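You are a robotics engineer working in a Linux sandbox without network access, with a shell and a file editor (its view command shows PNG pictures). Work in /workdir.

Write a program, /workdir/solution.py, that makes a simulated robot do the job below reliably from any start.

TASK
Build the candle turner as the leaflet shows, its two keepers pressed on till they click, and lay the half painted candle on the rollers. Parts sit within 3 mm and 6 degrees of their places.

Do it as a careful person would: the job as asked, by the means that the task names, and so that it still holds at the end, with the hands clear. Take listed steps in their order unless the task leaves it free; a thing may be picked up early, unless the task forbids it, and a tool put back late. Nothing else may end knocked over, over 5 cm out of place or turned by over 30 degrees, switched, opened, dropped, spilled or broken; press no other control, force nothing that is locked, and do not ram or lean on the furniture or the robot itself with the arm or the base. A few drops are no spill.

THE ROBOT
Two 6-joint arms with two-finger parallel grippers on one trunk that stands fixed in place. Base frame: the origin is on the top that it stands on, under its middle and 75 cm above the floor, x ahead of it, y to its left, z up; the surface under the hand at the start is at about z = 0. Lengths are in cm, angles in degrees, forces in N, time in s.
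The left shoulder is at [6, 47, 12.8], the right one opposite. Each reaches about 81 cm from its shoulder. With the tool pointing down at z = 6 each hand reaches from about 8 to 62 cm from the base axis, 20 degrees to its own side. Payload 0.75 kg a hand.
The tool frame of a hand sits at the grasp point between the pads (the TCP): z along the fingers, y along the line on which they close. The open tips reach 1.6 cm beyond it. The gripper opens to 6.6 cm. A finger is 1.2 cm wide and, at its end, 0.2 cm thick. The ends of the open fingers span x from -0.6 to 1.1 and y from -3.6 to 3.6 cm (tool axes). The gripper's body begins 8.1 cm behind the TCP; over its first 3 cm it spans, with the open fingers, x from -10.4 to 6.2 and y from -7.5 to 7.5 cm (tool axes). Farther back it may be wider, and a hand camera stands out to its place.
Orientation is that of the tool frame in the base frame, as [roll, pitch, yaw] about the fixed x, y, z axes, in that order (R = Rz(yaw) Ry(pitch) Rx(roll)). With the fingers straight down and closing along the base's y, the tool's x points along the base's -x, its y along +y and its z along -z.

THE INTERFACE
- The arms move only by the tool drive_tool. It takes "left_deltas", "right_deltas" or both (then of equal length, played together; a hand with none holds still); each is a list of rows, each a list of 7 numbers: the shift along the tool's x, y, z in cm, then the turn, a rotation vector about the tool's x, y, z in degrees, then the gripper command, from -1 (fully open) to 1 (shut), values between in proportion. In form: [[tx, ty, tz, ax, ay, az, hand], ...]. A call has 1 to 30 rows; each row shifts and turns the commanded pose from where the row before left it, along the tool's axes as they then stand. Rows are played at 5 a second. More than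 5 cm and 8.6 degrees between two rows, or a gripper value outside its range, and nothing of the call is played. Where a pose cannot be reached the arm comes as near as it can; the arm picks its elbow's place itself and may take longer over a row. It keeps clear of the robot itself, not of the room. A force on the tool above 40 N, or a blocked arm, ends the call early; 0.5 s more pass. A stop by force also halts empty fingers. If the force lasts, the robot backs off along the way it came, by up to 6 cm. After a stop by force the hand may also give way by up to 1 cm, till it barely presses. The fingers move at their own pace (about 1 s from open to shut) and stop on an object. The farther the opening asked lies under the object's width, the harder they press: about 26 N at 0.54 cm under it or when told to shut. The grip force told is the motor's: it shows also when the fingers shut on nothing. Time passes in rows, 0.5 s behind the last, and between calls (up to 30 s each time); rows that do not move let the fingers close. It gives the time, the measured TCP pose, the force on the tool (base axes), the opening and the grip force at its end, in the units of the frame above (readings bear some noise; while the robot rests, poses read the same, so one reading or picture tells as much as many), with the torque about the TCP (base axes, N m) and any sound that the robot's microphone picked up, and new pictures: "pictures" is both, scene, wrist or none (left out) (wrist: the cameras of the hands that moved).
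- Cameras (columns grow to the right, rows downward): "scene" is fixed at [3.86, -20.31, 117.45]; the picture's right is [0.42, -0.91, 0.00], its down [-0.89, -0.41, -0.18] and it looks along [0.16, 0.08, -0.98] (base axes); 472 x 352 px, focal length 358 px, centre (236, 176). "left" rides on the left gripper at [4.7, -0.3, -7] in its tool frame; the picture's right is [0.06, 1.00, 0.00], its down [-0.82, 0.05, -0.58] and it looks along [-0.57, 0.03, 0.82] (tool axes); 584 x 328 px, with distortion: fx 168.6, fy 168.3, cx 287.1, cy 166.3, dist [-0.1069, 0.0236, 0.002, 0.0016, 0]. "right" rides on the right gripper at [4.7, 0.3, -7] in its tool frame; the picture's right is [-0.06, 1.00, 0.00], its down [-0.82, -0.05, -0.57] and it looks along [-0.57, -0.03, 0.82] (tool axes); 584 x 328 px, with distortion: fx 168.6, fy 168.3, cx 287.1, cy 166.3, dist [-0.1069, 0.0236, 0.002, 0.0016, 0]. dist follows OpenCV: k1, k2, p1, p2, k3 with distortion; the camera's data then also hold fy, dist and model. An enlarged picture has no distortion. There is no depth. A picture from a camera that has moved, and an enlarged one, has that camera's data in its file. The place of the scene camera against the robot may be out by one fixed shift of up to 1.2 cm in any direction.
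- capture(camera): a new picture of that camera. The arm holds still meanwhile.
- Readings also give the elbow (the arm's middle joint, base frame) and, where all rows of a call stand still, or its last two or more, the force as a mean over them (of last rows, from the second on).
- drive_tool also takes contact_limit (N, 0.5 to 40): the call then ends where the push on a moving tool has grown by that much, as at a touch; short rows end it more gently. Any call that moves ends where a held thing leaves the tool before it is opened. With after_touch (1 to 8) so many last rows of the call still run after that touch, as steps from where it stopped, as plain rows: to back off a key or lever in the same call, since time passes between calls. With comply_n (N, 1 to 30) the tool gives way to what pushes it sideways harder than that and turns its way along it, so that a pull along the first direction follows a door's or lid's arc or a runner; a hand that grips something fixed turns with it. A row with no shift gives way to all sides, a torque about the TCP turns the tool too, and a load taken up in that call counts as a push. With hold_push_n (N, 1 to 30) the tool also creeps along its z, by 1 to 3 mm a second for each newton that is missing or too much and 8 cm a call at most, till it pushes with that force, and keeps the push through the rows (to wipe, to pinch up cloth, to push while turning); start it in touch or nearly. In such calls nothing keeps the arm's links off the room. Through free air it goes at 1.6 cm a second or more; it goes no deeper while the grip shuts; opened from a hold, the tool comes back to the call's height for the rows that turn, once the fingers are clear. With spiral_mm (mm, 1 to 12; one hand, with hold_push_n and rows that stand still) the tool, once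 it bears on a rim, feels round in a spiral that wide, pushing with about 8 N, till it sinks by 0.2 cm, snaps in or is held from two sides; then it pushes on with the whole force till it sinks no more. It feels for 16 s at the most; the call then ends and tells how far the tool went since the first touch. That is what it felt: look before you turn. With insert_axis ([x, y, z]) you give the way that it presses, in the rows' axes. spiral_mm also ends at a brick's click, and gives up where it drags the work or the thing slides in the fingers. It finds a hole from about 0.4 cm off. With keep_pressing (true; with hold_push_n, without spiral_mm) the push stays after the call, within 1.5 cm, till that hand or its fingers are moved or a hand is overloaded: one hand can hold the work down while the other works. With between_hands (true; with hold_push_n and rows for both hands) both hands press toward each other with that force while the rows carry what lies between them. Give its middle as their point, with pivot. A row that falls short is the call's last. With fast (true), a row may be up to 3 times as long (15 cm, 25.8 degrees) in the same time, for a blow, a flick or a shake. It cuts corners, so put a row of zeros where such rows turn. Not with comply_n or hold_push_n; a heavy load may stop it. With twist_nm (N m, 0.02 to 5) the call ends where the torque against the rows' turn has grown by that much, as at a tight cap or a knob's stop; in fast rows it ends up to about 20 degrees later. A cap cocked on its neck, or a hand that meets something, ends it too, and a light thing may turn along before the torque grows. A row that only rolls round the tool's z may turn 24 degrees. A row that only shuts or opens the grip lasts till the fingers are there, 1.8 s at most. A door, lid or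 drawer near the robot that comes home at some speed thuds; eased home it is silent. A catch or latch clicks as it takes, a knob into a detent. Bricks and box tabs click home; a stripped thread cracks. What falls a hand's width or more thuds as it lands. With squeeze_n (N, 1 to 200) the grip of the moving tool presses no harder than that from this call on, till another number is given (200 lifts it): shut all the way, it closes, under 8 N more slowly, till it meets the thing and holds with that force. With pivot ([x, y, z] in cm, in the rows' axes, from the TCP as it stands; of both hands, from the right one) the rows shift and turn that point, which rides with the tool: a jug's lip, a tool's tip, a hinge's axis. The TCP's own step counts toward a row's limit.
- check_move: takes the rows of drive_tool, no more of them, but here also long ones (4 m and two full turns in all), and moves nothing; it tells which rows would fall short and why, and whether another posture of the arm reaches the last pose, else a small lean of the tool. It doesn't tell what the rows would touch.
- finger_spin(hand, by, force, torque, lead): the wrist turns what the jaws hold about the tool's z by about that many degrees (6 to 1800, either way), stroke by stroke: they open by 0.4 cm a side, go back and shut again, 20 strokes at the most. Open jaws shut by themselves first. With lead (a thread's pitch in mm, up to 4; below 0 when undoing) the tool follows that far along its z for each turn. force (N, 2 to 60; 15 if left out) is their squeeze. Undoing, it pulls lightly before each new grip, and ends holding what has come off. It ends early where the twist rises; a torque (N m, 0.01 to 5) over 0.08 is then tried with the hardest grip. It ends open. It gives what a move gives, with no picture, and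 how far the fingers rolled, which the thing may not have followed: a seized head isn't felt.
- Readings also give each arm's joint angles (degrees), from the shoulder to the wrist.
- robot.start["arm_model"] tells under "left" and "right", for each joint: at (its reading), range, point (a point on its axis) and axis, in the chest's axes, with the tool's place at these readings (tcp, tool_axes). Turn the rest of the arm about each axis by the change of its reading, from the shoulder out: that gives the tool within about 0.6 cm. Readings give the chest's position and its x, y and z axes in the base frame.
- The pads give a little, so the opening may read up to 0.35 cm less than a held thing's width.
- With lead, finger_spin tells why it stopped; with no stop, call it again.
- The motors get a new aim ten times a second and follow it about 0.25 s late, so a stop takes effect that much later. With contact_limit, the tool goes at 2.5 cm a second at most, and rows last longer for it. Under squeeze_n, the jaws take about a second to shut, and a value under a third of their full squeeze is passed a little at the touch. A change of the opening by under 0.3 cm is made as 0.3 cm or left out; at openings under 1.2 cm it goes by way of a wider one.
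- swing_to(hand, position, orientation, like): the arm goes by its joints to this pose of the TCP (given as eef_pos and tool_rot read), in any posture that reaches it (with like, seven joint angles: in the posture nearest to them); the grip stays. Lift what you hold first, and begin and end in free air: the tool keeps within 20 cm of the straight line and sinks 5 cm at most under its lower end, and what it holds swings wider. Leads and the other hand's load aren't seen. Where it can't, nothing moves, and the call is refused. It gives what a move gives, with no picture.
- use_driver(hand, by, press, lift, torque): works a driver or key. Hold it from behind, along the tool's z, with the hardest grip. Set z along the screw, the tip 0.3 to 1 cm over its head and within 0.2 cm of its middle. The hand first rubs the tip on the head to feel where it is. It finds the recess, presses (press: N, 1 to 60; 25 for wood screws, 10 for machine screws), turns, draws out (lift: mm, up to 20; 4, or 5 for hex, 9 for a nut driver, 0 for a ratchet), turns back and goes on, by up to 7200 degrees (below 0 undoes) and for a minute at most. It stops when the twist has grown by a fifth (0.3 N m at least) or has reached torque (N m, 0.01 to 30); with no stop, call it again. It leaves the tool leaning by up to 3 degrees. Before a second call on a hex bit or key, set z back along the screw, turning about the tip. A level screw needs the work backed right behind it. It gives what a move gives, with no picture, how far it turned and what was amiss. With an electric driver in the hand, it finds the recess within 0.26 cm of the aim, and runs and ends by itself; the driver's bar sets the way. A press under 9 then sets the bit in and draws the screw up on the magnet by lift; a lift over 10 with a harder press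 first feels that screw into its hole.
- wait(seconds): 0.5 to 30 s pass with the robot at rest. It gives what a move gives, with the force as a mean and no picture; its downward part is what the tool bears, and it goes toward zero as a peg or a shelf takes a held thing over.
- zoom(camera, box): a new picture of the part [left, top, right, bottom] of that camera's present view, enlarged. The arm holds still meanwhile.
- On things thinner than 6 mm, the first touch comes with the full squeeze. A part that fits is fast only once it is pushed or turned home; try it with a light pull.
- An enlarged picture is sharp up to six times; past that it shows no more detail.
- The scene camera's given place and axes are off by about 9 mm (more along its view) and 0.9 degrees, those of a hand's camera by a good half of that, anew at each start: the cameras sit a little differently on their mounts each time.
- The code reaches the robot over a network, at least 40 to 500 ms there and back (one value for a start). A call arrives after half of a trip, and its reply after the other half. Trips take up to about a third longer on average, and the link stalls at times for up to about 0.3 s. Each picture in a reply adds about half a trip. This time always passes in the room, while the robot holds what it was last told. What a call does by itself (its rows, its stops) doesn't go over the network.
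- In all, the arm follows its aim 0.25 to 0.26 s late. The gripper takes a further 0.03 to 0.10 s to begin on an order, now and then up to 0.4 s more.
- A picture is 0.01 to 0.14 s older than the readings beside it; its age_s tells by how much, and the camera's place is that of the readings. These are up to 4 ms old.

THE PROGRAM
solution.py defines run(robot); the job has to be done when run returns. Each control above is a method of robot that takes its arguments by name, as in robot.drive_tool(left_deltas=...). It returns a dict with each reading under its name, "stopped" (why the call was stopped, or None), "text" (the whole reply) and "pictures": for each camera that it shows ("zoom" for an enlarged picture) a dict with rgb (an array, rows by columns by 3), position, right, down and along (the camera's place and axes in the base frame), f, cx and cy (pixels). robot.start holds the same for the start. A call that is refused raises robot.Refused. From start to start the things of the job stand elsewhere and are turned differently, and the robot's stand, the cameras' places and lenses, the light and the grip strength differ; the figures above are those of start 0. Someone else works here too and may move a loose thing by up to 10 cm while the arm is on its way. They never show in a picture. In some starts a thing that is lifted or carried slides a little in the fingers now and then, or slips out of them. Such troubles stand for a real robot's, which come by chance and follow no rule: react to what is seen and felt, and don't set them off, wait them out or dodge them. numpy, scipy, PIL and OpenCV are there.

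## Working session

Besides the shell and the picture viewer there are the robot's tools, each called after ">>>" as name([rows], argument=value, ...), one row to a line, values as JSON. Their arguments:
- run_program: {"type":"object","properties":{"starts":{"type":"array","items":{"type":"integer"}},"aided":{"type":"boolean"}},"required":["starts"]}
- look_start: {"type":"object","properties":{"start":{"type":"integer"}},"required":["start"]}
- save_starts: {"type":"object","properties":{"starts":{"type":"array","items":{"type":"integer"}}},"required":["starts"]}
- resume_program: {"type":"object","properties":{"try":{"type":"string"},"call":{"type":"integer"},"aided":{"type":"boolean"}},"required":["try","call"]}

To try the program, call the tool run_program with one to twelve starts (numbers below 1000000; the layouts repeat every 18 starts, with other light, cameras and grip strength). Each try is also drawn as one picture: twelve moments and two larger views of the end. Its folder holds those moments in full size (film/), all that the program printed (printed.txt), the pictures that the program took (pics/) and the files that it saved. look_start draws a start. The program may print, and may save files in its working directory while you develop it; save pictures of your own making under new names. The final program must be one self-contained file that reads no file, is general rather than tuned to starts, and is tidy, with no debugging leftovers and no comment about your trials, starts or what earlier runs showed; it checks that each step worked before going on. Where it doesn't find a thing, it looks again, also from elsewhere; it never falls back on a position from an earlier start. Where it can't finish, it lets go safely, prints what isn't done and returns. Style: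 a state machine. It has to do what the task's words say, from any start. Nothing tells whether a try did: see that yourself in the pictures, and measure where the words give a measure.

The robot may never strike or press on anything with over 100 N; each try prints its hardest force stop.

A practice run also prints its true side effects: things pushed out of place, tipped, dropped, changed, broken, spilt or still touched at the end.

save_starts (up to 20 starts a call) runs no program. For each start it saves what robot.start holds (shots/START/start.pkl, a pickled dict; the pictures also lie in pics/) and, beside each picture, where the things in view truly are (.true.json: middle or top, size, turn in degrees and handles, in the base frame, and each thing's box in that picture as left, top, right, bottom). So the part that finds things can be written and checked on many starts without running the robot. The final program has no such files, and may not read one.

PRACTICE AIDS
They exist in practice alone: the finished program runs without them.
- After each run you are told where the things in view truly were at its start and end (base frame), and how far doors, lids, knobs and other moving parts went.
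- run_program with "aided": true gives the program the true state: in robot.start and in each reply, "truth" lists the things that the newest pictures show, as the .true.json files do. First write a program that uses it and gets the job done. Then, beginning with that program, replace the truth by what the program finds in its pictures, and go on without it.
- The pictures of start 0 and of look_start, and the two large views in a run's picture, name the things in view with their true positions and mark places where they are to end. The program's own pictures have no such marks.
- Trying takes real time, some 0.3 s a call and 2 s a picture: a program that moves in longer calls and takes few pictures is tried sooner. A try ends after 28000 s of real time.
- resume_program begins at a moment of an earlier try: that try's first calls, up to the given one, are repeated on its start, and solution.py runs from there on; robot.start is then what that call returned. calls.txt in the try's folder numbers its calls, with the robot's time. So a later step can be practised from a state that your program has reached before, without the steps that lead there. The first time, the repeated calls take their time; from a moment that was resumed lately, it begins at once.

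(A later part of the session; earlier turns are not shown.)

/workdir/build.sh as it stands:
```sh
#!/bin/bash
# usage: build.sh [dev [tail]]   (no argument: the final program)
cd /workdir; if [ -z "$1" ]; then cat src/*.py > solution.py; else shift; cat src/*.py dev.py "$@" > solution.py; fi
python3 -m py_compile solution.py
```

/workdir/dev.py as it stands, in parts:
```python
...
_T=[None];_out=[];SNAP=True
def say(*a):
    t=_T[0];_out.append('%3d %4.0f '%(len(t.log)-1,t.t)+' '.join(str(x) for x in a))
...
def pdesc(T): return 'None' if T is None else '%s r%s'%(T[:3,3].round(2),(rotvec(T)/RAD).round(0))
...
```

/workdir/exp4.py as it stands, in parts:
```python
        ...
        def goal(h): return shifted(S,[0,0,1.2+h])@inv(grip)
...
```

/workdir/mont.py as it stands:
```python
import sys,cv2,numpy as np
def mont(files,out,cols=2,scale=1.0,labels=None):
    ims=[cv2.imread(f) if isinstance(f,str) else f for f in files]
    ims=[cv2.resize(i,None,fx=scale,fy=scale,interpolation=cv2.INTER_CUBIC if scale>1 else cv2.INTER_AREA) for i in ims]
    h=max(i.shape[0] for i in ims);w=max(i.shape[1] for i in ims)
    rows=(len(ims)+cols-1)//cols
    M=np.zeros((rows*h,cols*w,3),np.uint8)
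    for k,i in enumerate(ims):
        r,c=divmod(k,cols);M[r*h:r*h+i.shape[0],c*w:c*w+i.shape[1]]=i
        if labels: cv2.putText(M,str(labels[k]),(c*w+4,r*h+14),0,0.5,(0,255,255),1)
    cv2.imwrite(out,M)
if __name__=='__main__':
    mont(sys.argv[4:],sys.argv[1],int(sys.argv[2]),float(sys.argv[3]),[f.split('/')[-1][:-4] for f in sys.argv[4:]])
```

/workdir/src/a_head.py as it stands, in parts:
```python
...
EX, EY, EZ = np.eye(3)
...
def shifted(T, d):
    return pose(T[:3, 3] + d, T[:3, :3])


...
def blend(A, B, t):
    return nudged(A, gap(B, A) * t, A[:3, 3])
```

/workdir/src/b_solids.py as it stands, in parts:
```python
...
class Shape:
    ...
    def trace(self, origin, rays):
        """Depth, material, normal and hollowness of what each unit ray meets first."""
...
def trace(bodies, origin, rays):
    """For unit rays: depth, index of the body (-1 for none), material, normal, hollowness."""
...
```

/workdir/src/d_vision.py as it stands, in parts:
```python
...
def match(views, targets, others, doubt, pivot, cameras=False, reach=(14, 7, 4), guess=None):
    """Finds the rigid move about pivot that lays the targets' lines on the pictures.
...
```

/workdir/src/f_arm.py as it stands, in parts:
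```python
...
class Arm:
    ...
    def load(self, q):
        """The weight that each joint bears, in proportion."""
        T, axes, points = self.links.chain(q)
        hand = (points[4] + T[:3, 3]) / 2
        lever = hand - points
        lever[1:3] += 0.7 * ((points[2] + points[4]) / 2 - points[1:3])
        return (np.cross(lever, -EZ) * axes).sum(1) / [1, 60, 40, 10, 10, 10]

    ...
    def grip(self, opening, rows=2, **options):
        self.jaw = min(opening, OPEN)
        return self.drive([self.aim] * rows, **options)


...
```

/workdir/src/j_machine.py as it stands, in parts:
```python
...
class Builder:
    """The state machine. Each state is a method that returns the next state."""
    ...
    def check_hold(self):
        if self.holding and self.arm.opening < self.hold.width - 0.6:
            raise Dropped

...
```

>>> run_program(starts=[57,72,74,75,78,79,82,83,84,85,88,89], aided=true)

```text
start 57: the program ran to its end; ended at 480 s after 278 calls; force stops 0; side effects: none; picture: runs/023_start57/film.png
truly, at the start (base frame, cm): end post middle [43.0, 6.0, 4.4], turned -90.0 degrees; end post middle [43.0, -29.0, 4.4], turned -90.0 degrees; plain roller middle [34.1, 12.5, 3.0], turned 180.0 degrees; drive roller middle [27.9, 12.1, 3.0], turned 0.0 degrees; hand rest middle [19.6, -12.2, 2.2], turned 49.0 degrees; half painted candle middle [33.9, -36.1, 2.8], turned 0.0 degrees; lacquer pot middle [15.8, -29.0, 1.8], turned 124.0 degrees; axle keeper middle [39.5, 14.9, 1.7], turned 95.0 degrees; axle keeper middle [48.3, -40.9, 1.7], turned 49.0 degrees; turner base middle [38.0, -11.5, 2.6], turned -90.0 degrees; turner kit board middle [38.5, -11.5, 1.5], turned -90.0 degrees; turner leaflet middle [67.0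, -11.5, 13.3], turned -90.0 degrees
truly, at the end (base frame, cm): end post middle [39.4, -3.0, 5.0], turned 90.0 degrees; end post middle [39.4, -20.0, 5.0], turned -90.0 degrees; plain roller middle [40.5, -11.5, 6.6], turned 180.0 degrees; drive roller middle [38.3, -12.6, 6.6], turned 0.0 degrees; hand rest middle [33.9, -9.1, 4.2], turned 90.0 degrees; half painted candle middle [39.4, -11.9, 8.2], turned 0.0 degrees; lacquer pot middle [34.0, -20.3, 3.3], turned 81.0 degrees; axle keeper middle [39.4, -3.0, 8.5], turned -90.0 degrees; axle keeper middle [39.4, -20.0, 8.5], turned 90.0 degrees; tea towel middle [42.2, 50.0, 0.3], its own corners [[53.6, 66.7, 0.1], [53.1, 66.5, 0.3], [53.2, 65.8, 0.4], [53.2, 65.4, 0.6]], 26% lying open
retries ['left keeper:bring']

start 72: the program ran to its end; ended at 422 s after 256 calls; force stops 0; side effects: none; picture: runs/023_start72/film.png
truly, at the start (base frame, cm): end post middle [38.0, 1.0, 4.4], turned -90.0 degrees; end post middle [38.0, -34.0, 4.4], turned -90.0 degrees; plain roller middle [29.0, 7.5, 3.0], turned -180.0 degrees; drive roller middle [23.0, 7.1, 3.0], turned 2.0 degrees; hand rest middle [12.1, -28.9, 1.5], turned -79.0 degrees; half painted candle middle [29.0, -41.1, 2.8], turned 0.0 degrees; lacquer pot middle [11.4, -6.9, 1.8], turned -60.0 degrees; axle keeper middle [32.5, 8.0, 1.7], turned -8.0 degrees; axle keeper middle [46.0, -47.0, 1.7], turned -15.0 degrees; tea towel middle [37.2, 45.0, 0.3], its own corners [[48.6, 61.7, 0.1], [48.1, 61.5, 0.3], [48.2, 60.9, 0.4], [48.2, 60.4, 0.6]], 26% lying open; turner base middle [33.0, -16.5, 2.6], turned -90.0 degrees; turner kit board middle [33.5, -16.5, 1.5], turned -90.0 degrees; turner leaflet middle [62.0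, -16.5, 13.3], turned -90.0 degrees
truly, at the end (base frame, cm): end post middle [34.4, -8.0, 5.0], turned -90.0 degrees; end post middle [34.4, -25.0, 5.0], turned -90.0 degrees; plain roller middle [35.5, -16.4, 6.6], turned -180.0 degrees; drive roller middle [33.3, -17.4, 6.6], turned 0.0 degrees; hand rest middle [28.9, -14.1, 4.2], turned -90.0 degrees; half painted candle middle [34.4, -16.8, 8.2], turned 4.0 degrees; lacquer pot middle [28.9, -25.4, 3.3], turned -64.0 degrees; axle keeper middle [34.4, -8.0, 8.5], turned -90.0 degrees; axle keeper middle [34.4, -25.0, 8.5], turned -91.0 degrees; tea towel middle [37.2, 45.0, 0.3], its own corners [[48.6, 61.7, 0.1], [48.1, 61.5, 0.3], [48.2, 60.9, 0.4], [48.2, 60.4, 0.6]], 26% lying open; turner base middle [32.9, -16.5, 2.6], turned -90.0 degrees; turner kit board middle [33.5, -16.5, 1.5], turned -90.0 degrees
retries ['left post:bring', 'lacquer pot:bring', 'candle:find']

start 74: the program ran to its end; ended at 487 s after 275 calls; force stops 0; side effects: none; picture: runs/023_start74/film.png
truly, at the start (base frame, cm): end post middle [43.0, 6.0, 4.4], turned -90.0 degrees; end post middle [43.0, -29.0, 4.4], turned -90.0 degrees; plain roller middle [34.1, 12.5, 3.0], turned 180.0 degrees; drive roller middle [28.0, 12.1, 3.0], turned 2.0 degrees; hand rest middle [11.3, -2.5, 1.5], turned 123.0 degrees; half painted candle middle [33.9, -36.1, 2.8], turned 0.0 degrees; lacquer pot middle [26.0, -2.9, 2.7], turned -64.0 degrees; axle keeper middle [45.9, 19.6, 1.7], turned 121.0 degrees; axle keeper middle [41.4, -41.4, 1.7], turned 93.0 degrees; turner base middle [38.0, -11.5, 2.6], turned -90.0 degrees; turner kit board middle [38.5, -11.5, 1.5], turned -90.0 degrees; turner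 leaflet middle [67.0, -11.5, 13.3], turned -90.0 degrees
truly, at the end (base frame, cm): end post middle [39.4, -3.0, 5.0], turned 90.0 degrees; end post middle [39.4, -20.0, 5.0], turned -90.0 degrees; plain roller middle [40.5, -11.6, 6.6], turned 0.0 degrees; drive roller middle [38.3, -12.4, 6.6], turned 0.0 degrees; hand rest middle [33.9, -8.9, 4.2], turned -90.0 degrees; half painted candle middle [39.4, -11.8, 8.2], turned 0.0 degrees; lacquer pot middle [33.9, -20.2, 3.3], turned -110.0 degrees; axle keeper middle [39.4, -3.0, 8.5], turned -90.0 degrees; axle keeper middle [39.4, -20.0, 8.5], turned 90.0 degrees; tea towel middle [42.2, 50.0, 0.3], its own corners [[53.6, 66.7, 0.1], [53.1, 66.5, 0.3], [53.2, 65.8, 0.4], [53.2, 65.4, 0.6]], 26% lying open
retries ['lacquer pot:find']

start 75: the program ran to its end; ended at 405 s after 265 calls; force stops 0; side effects: none; picture: runs/023_start75/film.png
truly, at the start (base frame, cm): end post middle [43.0, 6.0, 4.4], turned -90.0 degrees; end post middle [43.0, -29.0, 4.4], turned -90.0 degrees; plain roller middle [34.0, 12.5, 3.0], turned -180.0 degrees; drive roller middle [27.9, 12.1, 3.0], turned 0.0 degrees; hand rest middle [19.6, -12.2, 2.2], turned 49.0 degrees; half painted candle middle [34.0, -36.1, 2.8], turned 0.0 degrees; lacquer pot middle [15.8, -29.0, 1.8], turned 124.0 degrees; axle keeper middle [39.5, 14.9, 1.7], turned 95.0 degrees; axle keeper middle [48.3, -40.9, 1.7], turned 49.0 degrees; turner base middle [38.0, -11.5, 2.6], turned -90.0 degrees; turner kit board middle [38.5, -11.5, 1.5], turned -90.0 degrees; turner leaflet middle [67.0, -11.5, 13.3], turned -90.0 degrees
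truly, at the end (base frame, cm): end post middle [39.5, -2.9, 5.0], turned 90.0 degrees; end post middle [39.5, -19.9, 5.0], turned -90.0 degrees; plain roller middle [40.6, -11.5, 6.6], turned 0.0 degrees; drive roller middle [38.4, -12.5, 6.6], turned 180.0 degrees; hand rest middle [34.1, -8.9, 4.2], turned 90.0 degrees; half painted candle middle [39.5, -11.8, 8.3], turned 0.0 degrees; lacquer pot middle [33.9, -20.3, 3.3], turned 78.0 degrees; axle keeper middle [39.5, -2.9, 8.5], turned -90.0 degrees; axle keeper middle [39.5, -19.9, 8.5], turned 90.0 degrees; tea towel middle [42.1, 50.0, 0.3], its own corners [[53.6, 66.7, 0.1], [53.1, 66.5, 0.3], [53.2, 65.9, 0.4], [53.2, 65.4, 0.6]], 26% lying open
retries []

start 78: the program ran to its end; ended at 506 s after 285 calls; force stops 0; side effects: none; picture: runs/023_start78/film.png
truly, at the start (base frame, cm): end post middle [38.0, 1.0, 4.4], turned -90.0 degrees; end post middle [38.0, -34.0, 4.4], turned -90.0 degrees; plain roller middle [29.1, 7.5, 3.0], turned 180.0 degrees; drive roller middle [22.9, 7.1, 3.0], turned 0.0 degrees; hand rest middle [11.4, -12.8, 2.0], turned -137.0 degrees; half painted candle middle [28.9, -41.1, 2.8], turned 0.0 degrees; lacquer pot middle [12.9, -34.7, 1.5], turned 104.0 degrees; axle keeper middle [32.7, 14.1, 1.7], turned -178.0 degrees; axle keeper middle [40.2, -44.1, 1.7], turned 125.0 degrees; tea towel middle [37.2, 45.0, 0.3], its own corners [[48.6, 61.7, 0.1], [48.1, 61.5, 0.3], [48.2, 60.8, 0.4], [48.2, 60.4, 0.6]], 26% lying open; turner base middle [33.0, -16.5, 2.6], turned -90.0 degrees; turner kit board middle [33.5, -16.5, 1.5], turned -90.0 degrees; turner leaflet middle [62.0, -16.5, 13.3], turned -90.0 degrees
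truly, at the end (base frame, cm): end post middle [34.5, -8.0, 5.0], turned -90.0 degrees; end post middle [34.5, -25.0, 5.0], turned -90.0 degrees; plain roller middle [35.6, -16.5, 6.6], turned -180.0 degrees; drive roller middle [33.4, -17.4, 6.6], turned 0.0 degrees; hand rest middle [29.1, -13.9, 4.2], turned -90.0 degrees; half painted candle middle [34.5, -16.8, 8.2], turned 1.0 degrees; lacquer pot middle [29.0, -25.3, 3.3], turned 29.0 degrees; axle keeper middle [34.5, -8.0, 8.5], turned -90.0 degrees; axle keeper middle [34.5, -25.0, 8.5], turned 90.0 degrees; tea towel middle [37.2, 45.0, 0.3], its own corners [[48.6, 61.7, 0.1], [48.1, 61.5, 0.3], [48.2, 60.8, 0.4], [48.2, 60.4, 0.6]], 26% lying open; turner base middle [33.0, -16.5, 2.6], turned -90.0 degrees; turner kit board middle [33.5, -16.5, 1.5], turned -90.0 degrees
retries ['left post:bring']

start 79: the program ran to its end; ended at 417 s after 292 calls; force stops 0; side effects: none; picture: runs/023_start79/film.png
truly, at the start (base frame, cm): end post middle [43.0, 6.0, 4.4], turned -90.0 degrees; end post middle [43.0, -29.0, 4.4], turned -90.0 degrees; plain roller middle [34.0, 12.5, 3.0], turned -180.0 degrees; drive roller middle [28.0, 12.1, 3.0], turned 2.0 degrees; hand rest middle [13.9, -12.9, 1.5], turned 107.0 degrees; half painted candle middle [34.0, -36.1, 2.8], turned 0.0 degrees; lacquer pot middle [22.4, -31.1, 2.7], turned -66.0 degrees; axle keeper middle [49.3, 20.3, 1.7], turned -123.0 degrees; axle keeper middle [51.2, -34.8, 1.7], turned -63.0 degrees; tea towel middle [42.1, 50.0, 0.3], its own corners [[53.6, 66.7, 0.1], [53.1, 66.5, 0.3], [53.2, 65.9, 0.4], [53.2, 65.4, 0.6]], 26% lying open; turner base middle [38.0, -11.5, 2.6], turned -90.0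 degrees; turner kit board middle [38.5, -11.5, 1.5], turned -90.0 degrees; turner leaflet middle [67.0, -11.5, 13.3], turned -90.0 degrees
truly, at the end (base frame, cm): end post middle [39.5, -3.0, 5.0], turned 90.0 degrees; end post middle [39.5, -20.0, 5.0], turned -90.0 degrees; plain roller middle [40.6, -11.6, 6.6], turned 0.0 degrees; drive roller middle [38.4, -12.4, 6.6], turned 180.0 degrees; hand rest middle [34.0, -8.9, 4.2], turned 90.0 degrees; half painted candle middle [39.5, -11.8, 8.2], turned 0.0 degrees; lacquer pot middle [34.0, -20.2, 3.3], turned -100.0 degrees; axle keeper middle [39.5, -3.0, 8.5], turned -90.0 degrees; axle keeper middle [39.5, -20.0, 8.5], turned -90.0 degrees; tea towel middle [42.1, 50.0, 0.3], its own corners [[53.6, 66.7, 0.1], [53.1, 66.5, 0.3], [53.2, 65.9, 0.4], [53.2, 65.4, 0.6]], 26% lying open
retries ['right post:bring', 'left post:bring', 'left post:bring']

start 82: the program ran to its end; ended at 395 s after 252 calls; force stops 0; side effects: none; picture: runs/023_start82/film.png
truly, at the start (base frame, cm): end post middle [43.0, 6.0, 4.4], turned -90.0 degrees; end post middle [43.0, -29.0, 4.4], turned -90.0 degrees; plain roller middle [34.0, 12.5, 3.0], turned -180.0 degrees; drive roller middle [28.0, 12.1, 3.0], turned 2.0 degrees; hand rest middle [17.5, 4.2, 2.1], turned -20.0 degrees; half painted candle middle [34.0, -36.1, 2.8], turned 0.0 degrees; lacquer pot middle [23.9, -19.7, 2.7], turned -84.0 degrees; axle keeper middle [40.5, 22.7, 1.7], turned -95.0 degrees; axle keeper middle [40.7, -40.8, 1.7], turned -17.0 degrees; turner base middle [38.0, -11.5, 2.6], turned -90.0 degrees; turner kit board middle [38.5, -11.5, 1.5], turned -90.0 degrees; turner leaflet middle [67.0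, -11.5, 13.3], turned -90.0 degrees
truly, at the end (base frame, cm): end post middle [39.5, -3.0, 5.0], turned 90.0 degrees; end post middle [39.5, -20.0, 5.0], turned -90.0 degrees; plain roller middle [40.6, -11.6, 6.6], turned -180.0 degrees; drive roller middle [38.4, -12.4, 6.6], turned -180.0 degrees; hand rest middle [34.0, -9.0, 4.2], turned -90.0 degrees; half painted candle middle [39.5, -11.8, 8.2], turned 0.0 degrees; lacquer pot middle [34.0, -20.3, 3.3], turned -130.0 degrees; axle keeper middle [39.5, -3.0, 8.5], turned -90.0 degrees; axle keeper middle [39.5, -20.0, 8.5], turned -90.0 degrees; tea towel middle [42.1, 50.0, 0.3], its own corners [[53.6, 66.7, 0.1], [53.1, 66.5, 0.3], [53.2, 65.9, 0.4], [53.2, 65.4, 0.6]], 26% lying open
retries []

start 83: the program ran to its end; ended at 491 s after 328 calls; force stops 0; side effects: none; picture: runs/023_start83/film.png
truly, at the start (base frame, cm): end post middle [43.0, 6.0, 4.4], turned -90.0 degrees; end post middle [43.0, -29.0, 4.4], turned -90.0 degrees; plain roller middle [34.0, 12.5, 3.0], turned -180.0 degrees; drive roller middle [28.0, 12.1, 3.0], turned 2.0 degrees; hand rest middle [21.7, -8.9, 2.4], turned -100.0 degrees; half painted candle middle [34.0, -36.1, 2.8], turned 0.0 degrees; lacquer pot middle [33.5, -26.2, 2.7], turned 90.0 degrees; axle keeper middle [39.3, 13.0, 1.7], turned 18.0 degrees; axle keeper middle [48.8, -40.2, 1.7], turned 28.0 degrees; turner base middle [38.0, -11.5, 2.6], turned -90.0 degrees; turner kit board middle [38.5, -11.5, 1.5], turned -90.0 degrees; turner leaflet middle [67.0, -11.5, 13.3], turned -90.0 degrees
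truly, at the end (base frame, cm): end post middle [39.5, -3.0, 5.0], turned 90.0 degrees; end post middle [39.5, -20.0, 5.0], turned -90.0 degrees; plain roller middle [40.6, -11.6, 6.6], turned 0.0 degrees; drive roller middle [38.4, -12.4, 6.6], turned 0.0 degrees; hand rest middle [34.0, -9.0, 4.2], turned -90.0 degrees; half painted candle middle [39.5, -11.8, 8.2], turned 0.0 degrees; lacquer pot middle [34.0, -20.3, 3.3], turned 61.0 degrees; axle keeper middle [39.5, -3.0, 8.5], turned -90.0 degrees; axle keeper middle [39.5, -20.0, 8.5], turned 90.0 degrees; tea towel middle [42.1, 50.0, 0.3], its own corners [[53.6, 66.7, 0.1], [53.1, 66.5, 0.3], [53.2, 65.9, 0.4], [53.2, 65.4, 0.6]], 26% lying open
retries ['right post:find', 'drive roller:find']

start 84: the program ran to its end; ended at 587 s after 304 calls; force stops 0; side effects: none; picture: runs/023_start84/film.png
truly, at the start (base frame, cm): end post middle [43.0, 6.0, 4.4], turned -90.0 degrees; end post middle [43.0, -29.0, 4.4], turned -90.0 degrees; plain roller middle [34.0, 12.5, 3.0], turned -180.0 degrees; drive roller middle [28.0, 12.1, 3.0], turned 2.0 degrees; hand rest middle [17.2, -10.6, 1.5], turned -84.0 degrees; half painted candle middle [34.0, -36.1, 2.8], turned 0.0 degrees; lacquer pot middle [17.5, -36.7, 1.5], turned -95.0 degrees; axle keeper middle [49.4, 16.2, 1.7], turned -136.0 degrees; axle keeper middle [50.3, -39.9, 1.7], turned 159.0 degrees; tea towel middle [42.1, 50.0, 0.3], its own corners [[53.6, 66.7, 0.1], [53.1, 66.5, 0.3], [53.2, 65.9, 0.4], [53.2, 65.4, 0.6]], 26% lying open; turner base middle [38.0, -11.5, 2.6], turned -90.0 degrees; turner kit board middle [38.5, -11.5, 1.5], turned -90.0 degrees; turner leaflet middle [67.0, -11.5,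 13.3], turned -90.0 degrees
truly, at the end (base frame, cm): end post middle [39.5, -3.0, 5.0], turned 90.0 degrees; end post middle [39.5, -19.9, 5.0], turned -90.0 degrees; plain roller middle [40.6, -11.4, 6.6], turned 180.0 degrees; drive roller middle [38.4, -12.4, 6.6], turned 180.0 degrees; hand rest middle [34.1, -9.0, 4.2], turned -90.0 degrees; half painted candle middle [39.5, -11.8, 8.2], turned 1.0 degrees; lacquer pot middle [34.1, -20.2, 3.3], turned -111.0 degrees; axle keeper middle [39.5, -3.0, 8.5], turned 90.0 degrees; axle keeper middle [39.5, -19.9, 8.5], turned 90.0 degrees; tea towel middle [42.1, 50.0, 0.3], its own corners [[53.6, 66.7, 0.1], [53.1, 66.5, 0.3], [53.2, 65.9, 0.4], [53.2, 65.4, 0.6]], 26% lying open
retries []

start 85: the program ran to its end; ended at 363 s after 249 calls; force stops 0; side effects: none; picture: runs/023_start85/film.png
truly, at the start (base frame, cm): end post middle [43.0, 1.0, 4.4], turned -90.0 degrees; end post middle [43.0, -34.0, 4.4], turned -90.0 degrees; plain roller middle [34.0, 7.5, 3.0], turned -180.0 degrees; drive roller middle [28.0, 7.1, 3.0], turned 2.0 degrees; hand rest middle [15.7, -0.6, 1.5], turned 50.0 degrees; half painted candle middle [34.0, -41.1, 2.8], turned 0.0 degrees; lacquer pot middle [30.0, -40.6, 2.7], turned 178.0 degrees; axle keeper middle [44.1, 18.0, 1.7], turned -176.0 degrees; axle keeper middle [47.5, -42.7, 1.7], turned -103.0 degrees; tea towel middle [42.2, 45.0, 0.3], its own corners [[53.6, 61.7, 0.1], [53.1, 61.5, 0.3], [53.2, 60.9, 0.4], [53.2, 60.4, 0.6]], 26% lying open; turner base middle [38.0, -16.5, 2.6], turned -90.0 degrees; turner kit board middle [38.5, -16.5, 1.5], turned -90.0 degrees
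truly, at the end (base frame, cm): end post middle [39.5, -8.0, 5.0], turned -90.0 degrees; end post middle [39.5, -25.0, 5.0], turned -90.0 degrees; plain roller middle [40.6, -16.4, 6.6], turned 0.0 degrees; drive roller middle [38.4, -17.5, 6.6], turned 0.0 degrees; hand rest middle [34.0, -13.9, 4.2], turned 90.0 degrees; half painted candle middle [39.5, -16.7, 8.2], turned 1.0 degrees; lacquer pot middle [34.0, -25.3, 3.3], turned 180.0 degrees; axle keeper middle [39.5, -8.0, 8.5], turned 90.0 degrees; axle keeper middle [39.5, -25.0, 8.5], turned -90.0 degrees; tea towel middle [42.2, 45.0, 0.3], its own corners [[53.6, 61.7, 0.1], [53.1, 61.5, 0.3], [53.2, 60.9, 0.4], [53.2, 60.4, 0.6]], 26% lying open; turner base middle [38.0, -16.5, 2.6], turned -90.0 degrees
retries []

start 88: the program ran to its end; ended at 418 s after 259 calls; force stops 0; side effects: none; picture: runs/023_start88/film.png
truly, at the start (base frame, cm): end post middle [43.0, 6.0, 4.4], turned -90.0 degrees; end post middle [43.0, -29.0, 4.4], turned -90.0 degrees; plain roller middle [34.0, 12.5, 3.0], turned -180.0 degrees; drive roller middle [28.0, 12.1, 3.0], turned 2.0 degrees; hand rest middle [21.8, -10.1, 2.4], turned 177.0 degrees; half painted candle middle [34.0, -36.1, 2.8], turned 0.0 degrees; lacquer pot middle [24.1, -41.2, 2.7], turned 141.0 degrees; axle keeper middle [40.2, 17.8, 1.7], turned 150.0 degrees; axle keeper middle [41.6, -45.5, 1.7], turned 1.0 degrees; tea towel middle [42.1, 50.0, 0.3], its own corners [[53.6, 66.7, 0.1], [53.1, 66.5, 0.3], [53.2, 65.9, 0.4], [53.2, 65.4, 0.6]], 26% lying open; turner base middle [38.0, -11.5, 2.6], turned -90.0 degrees; turner kit board middle [38.5, -11.5, 1.5], turned -90.0 degrees
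truly, at the end (base frame, cm): end post middle [39.5, -3.0, 5.0], turned 90.0 degrees; end post middle [39.4, -20.0, 5.0], turned -90.0 degrees; plain roller middle [40.6, -11.6, 6.6], turned 180.0 degrees; drive roller middle [38.4, -12.5, 6.6], turned 0.0 degrees; hand rest middle [34.0, -8.9, 4.2], turned -90.0 degrees; half painted candle middle [39.5, -11.8, 8.2], turned 0.0 degrees; lacquer pot middle [33.9, -20.3, 3.3], turned 141.0 degrees; axle keeper middle [39.5, -3.0, 8.5], turned 90.0 degrees; axle keeper middle [39.4, -20.0, 8.5], turned -90.0 degrees; tea towel middle [42.1, 50.0, 0.3], its own corners [[53.6, 66.7, 0.1], [53.1, 66.5, 0.3], [53.2, 65.9, 0.4], [53.2, 65.4, 0.6]], 26% lying open
retries []

start 89: the program ran to its end; ended at 396 s after 257 calls; force stops 0; side effects: none; picture: runs/023_start89/film.png
truly, at the start (base frame, cm): end post middle [38.0, 1.0, 4.4], turned -90.0 degrees; end post middle [38.0, -34.0, 4.4], turned -90.0 degrees; plain roller middle [29.0, 7.5, 3.0], turned -180.0 degrees; drive roller middle [23.0, 7.1, 3.0], turned 2.0 degrees; hand rest middle [13.2, -9.5, 2.0], turned -59.0 degrees; half painted candle middle [29.0, -41.1, 2.8], turned 0.0 degrees; lacquer pot middle [17.6, -32.1, 2.7], turned 88.0 degrees; axle keeper middle [36.4, 15.2, 1.7], turned 169.0 degrees; axle keeper middle [47.4, -42.6, 1.7], turned 135.0 degrees; tea towel middle [37.2, 45.0, 0.3], its own corners [[48.6, 61.7, 0.1], [48.1, 61.5, 0.3], [48.2, 60.9, 0.4], [48.2, 60.4, 0.6]], 26% lying open; turner base middle [33.0, -16.5, 2.6], turned -90.0 degrees; turner kit board middle [33.5, -16.5, 1.5], turned -90.0 degrees
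truly, at the end (base frame, cm): end post middle [34.5, -8.0, 5.0], turned 90.0 degrees; end post middle [34.5, -25.0, 5.0], turned -90.0 degrees; plain roller middle [35.6, -16.5, 6.6], turned -180.0 degrees; drive roller middle [33.4, -17.3, 6.6], turned 0.0 degrees; hand rest middle [29.0, -14.0, 4.2], turned 90.0 degrees; half painted candle middle [34.5, -16.6, 8.2], turned 0.0 degrees; lacquer pot middle [29.0, -25.3, 3.3], turned 57.0 degrees; axle keeper middle [34.5, -8.0, 8.5], turned -90.0 degrees; axle keeper middle [34.5, -25.0, 8.5], turned 90.0 degrees; tea towel middle [37.2, 45.0, 0.3], its own corners [[48.6, 61.7, 0.1], [48.1, 61.5, 0.3], [48.2, 60.9, 0.4], [48.2, 60.4, 0.6]], 26% lying open; turner base middle [33.0, -16.5, 2.6], turned -90.0 degrees; turner kit board middle [33.5, -16.5, 1.5], turned -90.0 degrees
retries []
```

```bash
cd /workdir && cp -r src tmp/src_v3; for r in runs/019_* runs/021_start{55,56,58,59,62,63,69} runs/023_*; do grep -H -E "   ! " $r/trace.txt | grep -vE "every row|fall short|heard: .*(snap|click)|^$" | cut -c1-220; done | head -40; for s in 83 72 74; do grep -B7 -A4 "== find" runs/023_start$s/trace.txt | grep -vE " cal | base " | cut -c1-170; done
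```

```text
runs/019_start42/trace.txt:198  299    ! right hand out of reach, approached as far as the arm can: row 1 (row 1: the arm would meet the robot's body; short by 0.5 cm and 1.0 degrees)
runs/019_start42/trace.txt:200  300    ! right hand out of reach, approached as far as the arm can: row 1 (row 1: the arm would meet the robot's body; short by 0.3 cm and 1.0 degrees)
runs/019_start42/trace.txt:206  306    ! right hand out of reach, approached as far as the arm can: row 2 (row 2: the arm would meet the robot's body; short by 0.8 cm and 0.0 degrees)
runs/019_start42/trace.txt:208  307    ! right hand out of reach, approached as far as the arm can: row 1 (row 1: the arm would meet the robot's body; short by 0.4 cm and 0.0 degrees)
runs/019_start42/trace.txt:215  315    ! right hand out of reach, approached as far as the arm can: row 2 (row 2: the arm would meet the robot's body; short by 0.9 cm and 0.0 degrees)
runs/019_start42/trace.txt:217  316    ! right hand out of reach, approached as far as the arm can: row 1 (row 1: the arm would meet the robot's body; short by 0.4 cm and 0.0 degrees)
runs/019_start42/trace.txt:221  321    ! right hand out of reach, approached as far as the arm can: row 3 (row 3: the arm would meet the robot's body; short by 0.5 cm and 0.0 degrees)
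runs/019_start42/trace.txt:223  323    ! right hand out of reach, approached as far as the arm can: row 2 (row 2: the arm would meet the robot's body; short by 0.7 cm and 0.0 degrees)
runs/019_start42/trace.txt:225  324    ! right hand out of reach, approached as far as the arm can: row 3 (row 3: the arm would meet the robot's body; short by 0.4 cm and 0.0 degrees)
runs/019_start42/trace.txt:230  330    ! right hand out of reach, approached as far as the arm can: row 3 (row 3: the arm would meet the robot's body; short by 0.4 cm and 0.0 degrees)
runs/019_start42/trace.txt:232  332    ! right hand out of reach, approached as far as the arm can: row 2 (row 2: the arm would meet the robot's body; short by 0.7 cm and 0.0 degrees)
runs/019_start42/trace.txt:234  333    ! right hand out of reach, approached as far as the arm can: row 3 (row 3: the arm would meet the robot's body; short by 0.4 cm and 0.0 degrees)
runs/019_start42/trace.txt:238  338    ! right hand out of reach, approached as far as the arm can: row 3 (row 3: the arm would meet the robot's body; short by 0.8 cm and 1.0 degrees)
runs/019_start42/trace.txt:240  339    ! right hand out of reach, approached as far as the arm can: row 2 (row 2: the arm would meet the robot's body; short by 0.7 cm and 0.0 degrees)
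runs/019_start42/trace.txt:242  341    ! right hand out of reach, approached as far as the arm can: row 4 (row 4: the arm would meet the robot's body; short by 0.4 cm and 0.0 degrees)
runs/019_start42/trace.txt:247  347    ! right hand out of reach, approached as far as the arm can: row 3 (row 3: the arm would meet the robot's body; short by 0.4 cm and 0.0 degrees)
runs/019_start42/trace.txt:249  348    ! right hand out of reach, approached as far as the arm can: row 2 (row 2: the arm would meet the robot's body; short by 0.7 cm and 0.0 degrees)
runs/019_start42/trace.txt:251  350    ! right hand out of reach, approached as far as the arm can: row 3 (row 3: the arm would meet the robot's body; short by 0.4 cm and 0.0 degrees)
runs/019_start42/trace.txt:255  354    ! right hand out of reach, approached as far as the arm can: row 3 (row 3: the arm would meet the robot's body; short by 0.8 cm and 1.0 degrees)
runs/019_start42/trace.txt:257  356    ! right hand out of reach, approached as far as the arm can: row 2 (row 2: the arm would meet the robot's body; short by 0.5 cm and 0.0 degrees)
runs/019_start42/trace.txt:259  357    ! right hand out of reach, approached as far as the arm can: row 4 (row 4: the arm would meet the robot's body; short by 0.6 cm and 0.0 degrees)
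runs/019_start42/trace.txt:266  365    ! right hand out of reach, approached as far as the arm can: row 2 (row 2: the arm would meet the robot's body; short by 0.8 cm and 0.0 degrees)
runs/019_start42/trace.txt:268  366    ! right hand out of reach, approached as far as the arm can: row 1 (row 1: the arm would meet the robot's body; short by 0.4 cm and 1.0 degrees)
runs/019_start42/trace.txt:274  372    ! right hand out of reach, approached as far as the arm can: row 2 (row 2: the arm would meet the robot's body; short by 0.9 cm and 0.0 degrees)
runs/019_start42/trace.txt:276  373    ! right hand out of reach, approached as far as the arm can: row 1 (row 1: the arm would meet the robot's body; short by 0.4 cm and 0.0 degrees)
runs/019_start42/trace.txt:283  380    ! right hand out of reach, approached as far as the arm can: row 1 (row 1: the arm would meet the robot's body; short by 0.3 cm and 0.0 degrees)
runs/019_start42/trace.txt:285  381    ! right hand out of reach, approached as far as the arm can: row 1 (row 1: the arm would meet the robot's body; short by 0.4 cm and 1.0 degrees)
runs/019_start42/trace.txt:291  387    ! right hand out of reach, approached as far as the arm can: row 2 (row 2: the arm would meet the robot's body; short by 0.9 cm and 0.0 degrees)
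runs/019_start42/trace.txt:293  388    ! right hand out of reach, approached as far as the arm can: row 2 (row 2: the arm would meet the robot's body; short by 0.3 cm and 0.0 degrees)
runs/019_start42/trace.txt:300  395    ! right hand out of reach, approached as far as the arm can: row 2 (row 2: the arm would meet the robot's body; short by 0.7 cm and 0.0 degrees)
runs/019_start42/trace.txt:302  397    ! right hand out of reach, approached as far as the arm can: row 3 (row 3: the arm would meet the robot's body; short by 0.4 cm and 0.0 degrees)
runs/019_start42/trace.txt:306  402    ! right hand out of reach, approached as far as the arm can: row 3 (row 3: the arm would meet the robot's body; short by 0.5 cm and 0.0 degrees)
runs/019_start42/trace.txt:308  403    ! right hand out of reach, approached as far as the arm can: row 2 (row 2: the arm would meet the robot's body; short by 0.8 cm and 0.0 degrees)
runs/019_start42/trace.txt:310  405    ! right hand out of reach, approached as far as the arm can: row 3 (row 3: the arm would meet the robot's body; short by 0.5 cm and 0.0 degrees)
runs/019_start42/trace.txt:317  412    ! right hand out of reach, approached as far as the arm can: row 2 (row 2: the arm would meet the robot's body; short by 0.9 cm and 1.0 degrees)
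runs/019_start42/trace.txt:319  413    ! right hand out of reach, approached as far as the arm can: row 1 (row 1: the arm would meet the robot's body; short by 0.4 cm and 1.0 degrees)
runs/019_start42/trace.txt:325  419    ! right hand out of reach, approached as far as the arm can: row 2 (row 2: the arm would meet the robot's body; short by 0.8 cm and 0.0 degrees)
runs/019_start42/trace.txt:327  420    ! right hand out of reach, approached as far as the arm can: row 1 (row 1: the arm would meet the robot's body; short by 0.4 cm and 0.0 degrees)
runs/019_start48/trace.txt:217  334    ! right hand out of reach, approached as far as the arm can: row 3 (row 3: the arm would meet the robot's body; short by 0.6 cm and 0.0 degrees)
runs/019_start48/trace.txt:219  336    ! right hand out of reach, approached as far as the arm can: row 3 (row 3: the arm would meet the robot's body; short by 0.6 cm and 0.0 degrees)
 14   10   search half painted candle 1.77 [ -4.04 -24.64   2.75] r[-0.  0. -0.]  ERR [-0.04 -0.04 -0.05] z[ 0.  -0.1] tilt 90
 14   10   search end post 1.15 [  5.07 -17.64   0.9 ] r[-0. -0.  1.]  ERR [ 0.07 -0.11 -0.05] z[-0.  0.] tilt 0
 14   10   search end post 0.71 [  7.65 -22.42   0.92] r[  0.   0. 120.]  ERR [ 2.65 -4.92 -0.03] z[0. 0.] tilt 0
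 14   10   search axle keeper 0.00 None 
 14   10   search axle keeper 0.00 None 
 14   10   search lacquer pot 1.72 [ -4.56 -14.61   0.9 ] r[-0. -0. -1.]  ERR [-0.07  0.1  -0.  ] z[-0.  0.] tilt 0
 14   10 == choose  
 14   10 == find right post 
 20   10   search drive roller 0.52 [-31.36  16.75   3.03] r[-17.   5. -31.]  ERR [-21.8   -7.59   0.3 ] z[-1.7  3.4] tilt 90
 20   10 == choose right post 
 20   10 == find right post 
 26   10   search plain roller 0.22 [-28.34   8.28   2.98] r[ 5.  4. 72.]  ERR [-24.34 -15.72  -0.02] z[-0.8  0.6] tilt 90
 27   36   move r [-6.1 -9.8 16.1] [-0.07  0.16  0.09] [-0.1  0.1 -0.1] w6.60 [-4. -5. -1.]
 28   36   mount True [0.74 0.73 0.98 0.98 0.98 0.62 0.62 0.6  0.57] [-0.52  0.13 -0.43] [-0.1 -0.   0.3]
--
 34   46   move r [ -2.1 -24.   19.9] [-0.07 -0.02 -0.09] [ 0.2 -0.2 -0.2] w6.60 [8. 3. 1.]
 35   46   search plain roller 0.00 None 
 36   49   move r [-3.9  0.  20.2] [0.15 0.03 0.19] [0.2 0.  0.1] w6.60 [-7. -9. -5.]
 37   49   search plain roller 1.74 [-3.95 24.01  3.  ] r[0. 0. 0.]  ERR [ 0.05  0.01 -0.  ] z[-0.  -0.1] tilt 90
 37   49 == choose right post 
 37   49 == find right post 
 38   49   search axle keeper 1.49 [ 1.27 24.5   0.9 ] r[ -0.   0. 107.]  ERR [-0.03  0.   -0.  ] z[-0.  0.] tilt 0
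 38   49 == choose right post 
 38   49 == find right post 
 39   49   search axle keeper 0.00 None 
 40   55   move r [-12.  -39.7  24.9] [-0.11  0.09  0.03] [-0.2 -0.   0. ] w6.60 [ 5. -1.  2.]
 46   55   search axle keeper 0.00 None 
--
 48   59 == prepare right post 
 48   59   plan right [  7.65 -22.42   0.92] r[  0.   0. 120.] tilt 0 w1.4 open 3.2 seat
 48   59 == approach right post 
 49   63   move r [  7.9 -22.9  12.4] [ 0.07 -0.16 -0.01] [ 0.1 -0.   0.1] w6.60 [-9. -2. -2.]
 50   63   refine 0.08 [-0.06 -0.14 -0.02] [ 0.1 -0.  -3.3] [  7.59 -22.55   0.9 ] r[  0.  -0. 116.]  ERR [ 2.59 -5.06 -0.05] z[-0.  0.] tilt 0
 51   64   grip w6.60 0.0
 51   64 == find right post 
 52   64   search end post 0.00 None 
 53   68   move r [-11.8 -39.7  24.7] [ 0.06  0.07 -0.12] [ 0.1 -0.1 -0.1] w6.60 [ 7. -1.  2.]
 59   68   search end post 0.06 [-19.17  33.74   0.35] r[-8.  0. 81.]  ERR [-24.48  16.59  -0.63] z[-0.9 -0.4] tilt 0
--
132  188   plan left [-31.36  16.75   3.03] r[-17.   5. -31.] tilt 23 w1.8 open 3.6 [-10.   24.5   3. ] r[0. 0. 0.]
132  188 == approach drive roller 
133  197   move r [-11.8 -39.7  24.7] [ 0.04  0.02 -0.08] [0.  0.3 0.1] w6.58 [ 7. -1.  3.]
134  203   move l [-29.7  19.6  10.2] [-0.    0.11  0.01] [-0.   0.1 -0.2] w6.60 [0. 2. 1.]
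135  203   refine 0.18 [-0.07 -0.19  0.13] [-1.   0.6  3.6] [-31.48  16.58   3.14] r[-18.   4. -27.]  ERR [-21.87  -7.78   0.43] z[-1.7  3.7] tilt 90
136  204   grip w6.60 0.0
136  204 == find drive roller 
137  204   search drive roller 0.02 [-9.84 24.45  3.  ] r[-0. -0.  2.]  ERR [ 0.19 -0.05 -0.  ] z[0. 0.] tilt 90
138  210   move l [-11.9  64.1  25.2] [ 0.11 -0.   -0.08] [-0.1 -0.2 -0. ] w6.60 [ 2. -0. -4.]
144  210   search drive roller 0.00 None 
229  377 == grasp candle 
230  379   grip w2.04 33.3
231  381    ! stopped in row 4 (right hand): the held thing left the tool; the commanded pose is now the measured one
231  381   move r [ -4.  -23.1   6.1] [ 0.1   0.2  -0.17] [0.1 0.  0.3] w0.00 [ 0. -0. -1.]
231  381 == recover candle 
232  383   grip w6.60 0.1
233  385   move r [ -4.1 -23.   11. ] [-0.13  0.11 -0.12] [0.3 0.2 0.4] w6.60 [ 0.  0. -5.]
234  386 == find candle 
235  386   search half painted candle 2.01 [ -3.95 -24.36   2.75] r[-0. -0.  0.]  ERR [-0.05  0.04 -0.05] z[-0.1 -0. ] tilt 90
235  386 == choose candle 
235  386 == prepare candle 
227  410 == prepare lacquer pot 
227  410   plan right [-12.03   8.61   0.9 ] r[ 1. -0. -1.] tilt 0 w3.0 open 4.8 seat
227  410 == approach lacquer pot 
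228  414   move r [-11.7   8.8  11.1] [ 0.12 -0.12 -0.11] [-0.1 -0.   0.3] w6.61 [ 8. 14.  1.]
229  414   refine 0.04 [ 0.09 -0.01 -0.  ] [-0.5  0.2  0. ] [-11.95   8.58   0.9 ] r[-0.  0. -1.]  ERR [-1.35  5.58  0.  ] z[-0.  0.] tilt 0
230  415   grip w6.61 0.0
230  415 == find lacquer pot 
231  415   search lacquer pot 1.91 [-10.65   2.99   0.9 ] r[-0. -0.  0.]  ERR [-0.05 -0.01 -0.  ] z[-0.  0.] tilt 0
231  415 == choose lacquer pot 
231  415 == prepare lacquer pot 
```

```bash
cd /workdir && head -16 runs/023_start83/trace.txt | cut -c1-170; python3 mont.py tmp/m.png 3 0.9 runs/023_start83/pics/000_scene.png $(ls runs/023_start83/pics/*_zoom.png | head -10 | sed -n '1p;5,10p')
```

```text
  0    0 == set_up  
  2    6   move l [25.9 51.9 25. ] [-0.09 -0.12  0.02] [-0.1  0.2  0.2] w6.60 [4. 2. 5.]
  4   10   move r [ 26.1 -52.1  25. ] [ 0.12 -0.08 -0.02] [ 0.2 -0.2  0.2] w6.60 [ 5. -0.  4.]
  4   10 == survey  
 14   10   search drive roller 0.36 [-32.1   13.2    2.82] r[-21.   8. -41.]  ERR [-22.65 -11.03   0.15] z[-2.5  3.8] tilt 90
 14   10   search plain roller 0.48 [-28.89  10.04   3.88] r[ 1.  1. 73.]  ERR [-24.89 -13.96   0.88] z[0.7 0.9] tilt 90
 14   10   search hand rest 1.43 [-16.37   2.61   0.91] r[  1.  -1. 170.]  ERR [-0.05 -0.    0.01] z[-0.   0.1] tilt 0
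 14   10   search half painted candle 1.77 [ -4.04 -24.64   2.75] r[-0.  0. -0.]  ERR [-0.04 -0.04 -0.05] z[ 0.  -0.1] tilt 90
 14   10   search end post 1.15 [  5.07 -17.64   0.9 ] r[-0. -0.  1.]  ERR [ 0.07 -0.11 -0.05] z[-0.  0.] tilt 0
 14   10   search end post 0.71 [  7.65 -22.42   0.92] r[  0.   0. 120.]  ERR [ 2.65 -4.92 -0.03] z[0. 0.] tilt 0
 14   10   search axle keeper 0.00 None 
 14   10   search axle keeper 0.00 None 
 14   10   search lacquer pot 1.72 [ -4.56 -14.61   0.9 ] r[-0. -0. -1.]  ERR [-0.07  0.1  -0.  ] z[-0.  0.] tilt 0
 14   10 == choose  
 14   10 == find right post 
 20   10   search drive roller 0.52 [-31.36  16.75   3.03] r[-17.   5. -31.]  ERR [-21.8   -7.59   0.3 ] z[-1.7  3.4] tilt 90
```

View /workdir/tmp/m.png

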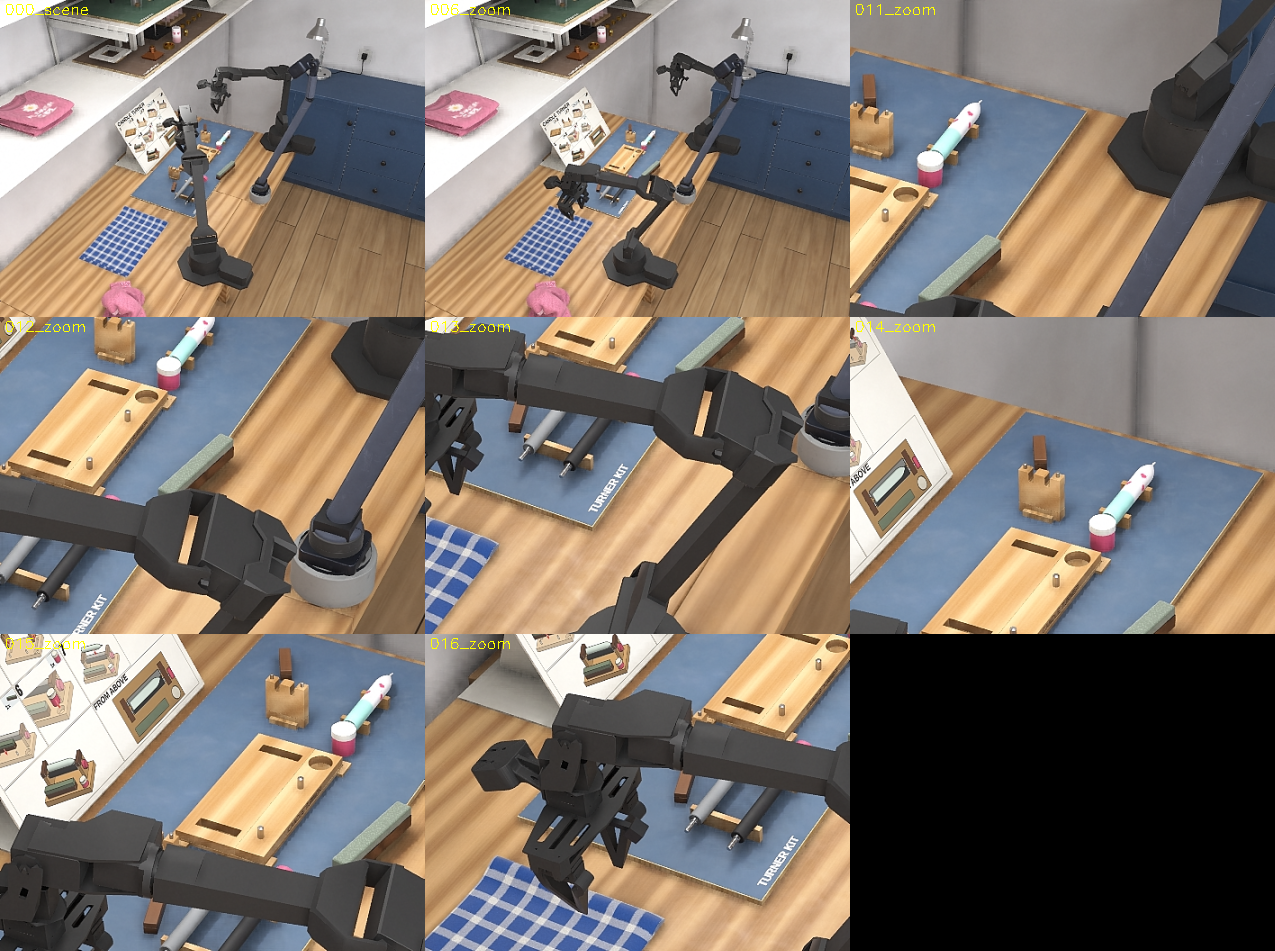

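```bash
cd /workdir && python3 - <<'E'
import re,glob,numpy as np
T=[];F=[]
for f in sorted(glob.glob('runs/02[123]_*/trace.txt')):
    if '021_start57' in f: continue
    for l in open(f):
        m=re.match(r'\s*(\d+)\s+\d+\s+search (.*?) (-?\d\.\d\d) \[.*ERR \[(.*?)\]',l)
        if m:
            e=np.linalg.norm(np.array(m[4].split(),float))
            (T if e<1 else F).append((float(m[3]),m[2],f[5:17],m[1]))
T.sort();F.sort(reverse=True)
print(len(T),T[:14]);print(len(F),F[:14])
E
grep -E "search|==.*(find|choose|prepare)" runs/023_start83/trace.txt | sed -n '28,70p' | cut -c1-150
```

```text
278 [(0.02, 'drive roller', '023_start83/', '137'), (0.16, 'end post', '021_start63/', '20'), (0.17, 'end post', '021_start63/', '14'), (0.54, 'hand rest', '021_start66/', '14'), (0.54, 'hand rest', '022_start66/', '14'), (0.62, 'end post', '021_start63/', '29'), (0.64, 'end post', '023_start83/', '61'), (0.68, 'end post', '021_start56/', '29'), (0.69, 'plain roller', '021_start66/', '14'), (0.7, 'plain roller', '022_start66/', '14'), (0.86, 'end post', '021_start58/', '14'), (0.92, 'half painted candle', '021_start56/', '14'), (0.95, 'end post', '021_start66/', '14'), (0.95, 'end post', '022_start66/', '14')]
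6 [(0.71, 'end post', '023_start83/', '14'), (0.52, 'drive roller', '023_start83/', '20'), (0.48, 'plain roller', '023_start83/', '14'), (0.36, 'drive roller', '023_start83/', '14'), (0.22, 'plain roller', '023_start83/', '26'), (0.06, 'end post', '023_start83/', '59')]
 51   64 == find right post 
 52   64   search end post 0.00 None 
 59   68   search end post 0.06 [-19.17  33.74   0.35] r[-8.  0. 81.]  ERR [-24.48  16.59  -0.63] z[-0.9 -0.4] tilt 0
 61   74   search end post 0.64 [ 4.97 17.46  0.9 ] r[-0.  0. -2.]  ERR [-0.02 -0.04 -0.05] z[-0.  0.] tilt 0
 61   74 == choose right post 
 61   74 == prepare right post 
 83  103 == choose right post 
 83  103 == prepare left post 
106  143 == prepare left post 
131  188 == choose left post 
131  188 == prepare drive roller 
136  204 == find drive roller 
137  204   search drive roller 0.02 [-9.84 24.45  3.  ] r[-0. -0.  2.]  ERR [ 0.19 -0.05 -0.  ] z[0. 0.] tilt 90
144  210   search drive roller 0.00 None 
146  216   search drive roller 0.00 None 
148  219   search drive roller 1.65 [-10.04  24.55   3.  ] r[0. 0. 0.]  ERR [-0.04  0.05 -0.  ] z[-0.  0.] tilt 90
148  219 == choose drive roller 
148  219 == prepare drive roller 
169  250 == choose drive roller 
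169  250 == prepare plain roller 
190  278 == choose plain roller 
190  278 == prepare right keeper 
216  317 == choose right keeper 
216  317 == prepare left keeper 
232  346 == prepare left keeper 
258  391 == choose left keeper 
258  391 == prepare hand rest 
282  424 == choose hand rest 
282  424 == prepare lacquer pot 
308  458 == choose lacquer pot 
308  458 == prepare candle 
327  486 == choose candle 
```

```bash
cd /workdir && cat > tmp/tail_drop.py <<'E'

_dice=[None];_dropped=set();P_DROP=0.3
_tr=Builder.travel
def _t(s,goal):
    if _dice[0] is None: _dice[0]=np.random.default_rng(int(_T[0].start['pictures']['scene']['rgb'].sum())+SEED)
    if s.holding and s.step.name not in _dropped:
        _dropped.add(s.step.name)
        if _dice[0].random()<P_DROP:
            f=_dice[0].choice([0,0.25,0.5,0.75]);a=s.arm.tool
            if f: _tr(s,shifted(blend(a,goal,f),(max(a[2,3],goal[2,3])-blend(a,goal,f)[2,3]+1.5)*EZ))
            say('DROP',s.step.name,f,pdesc(s.load.T));_ev.append('DROP %s %.2f'%(s.step.name,f))
            s.arm.grip(s.hold.width+1.0,rows=3);s.arm.grip(0,rows=3);s.check_hold()
    return _tr(s,goal)
Builder.travel=_t
SEED=0
E
./build.sh dev tmp/tail_drop.py
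```

```text
(no output)
```

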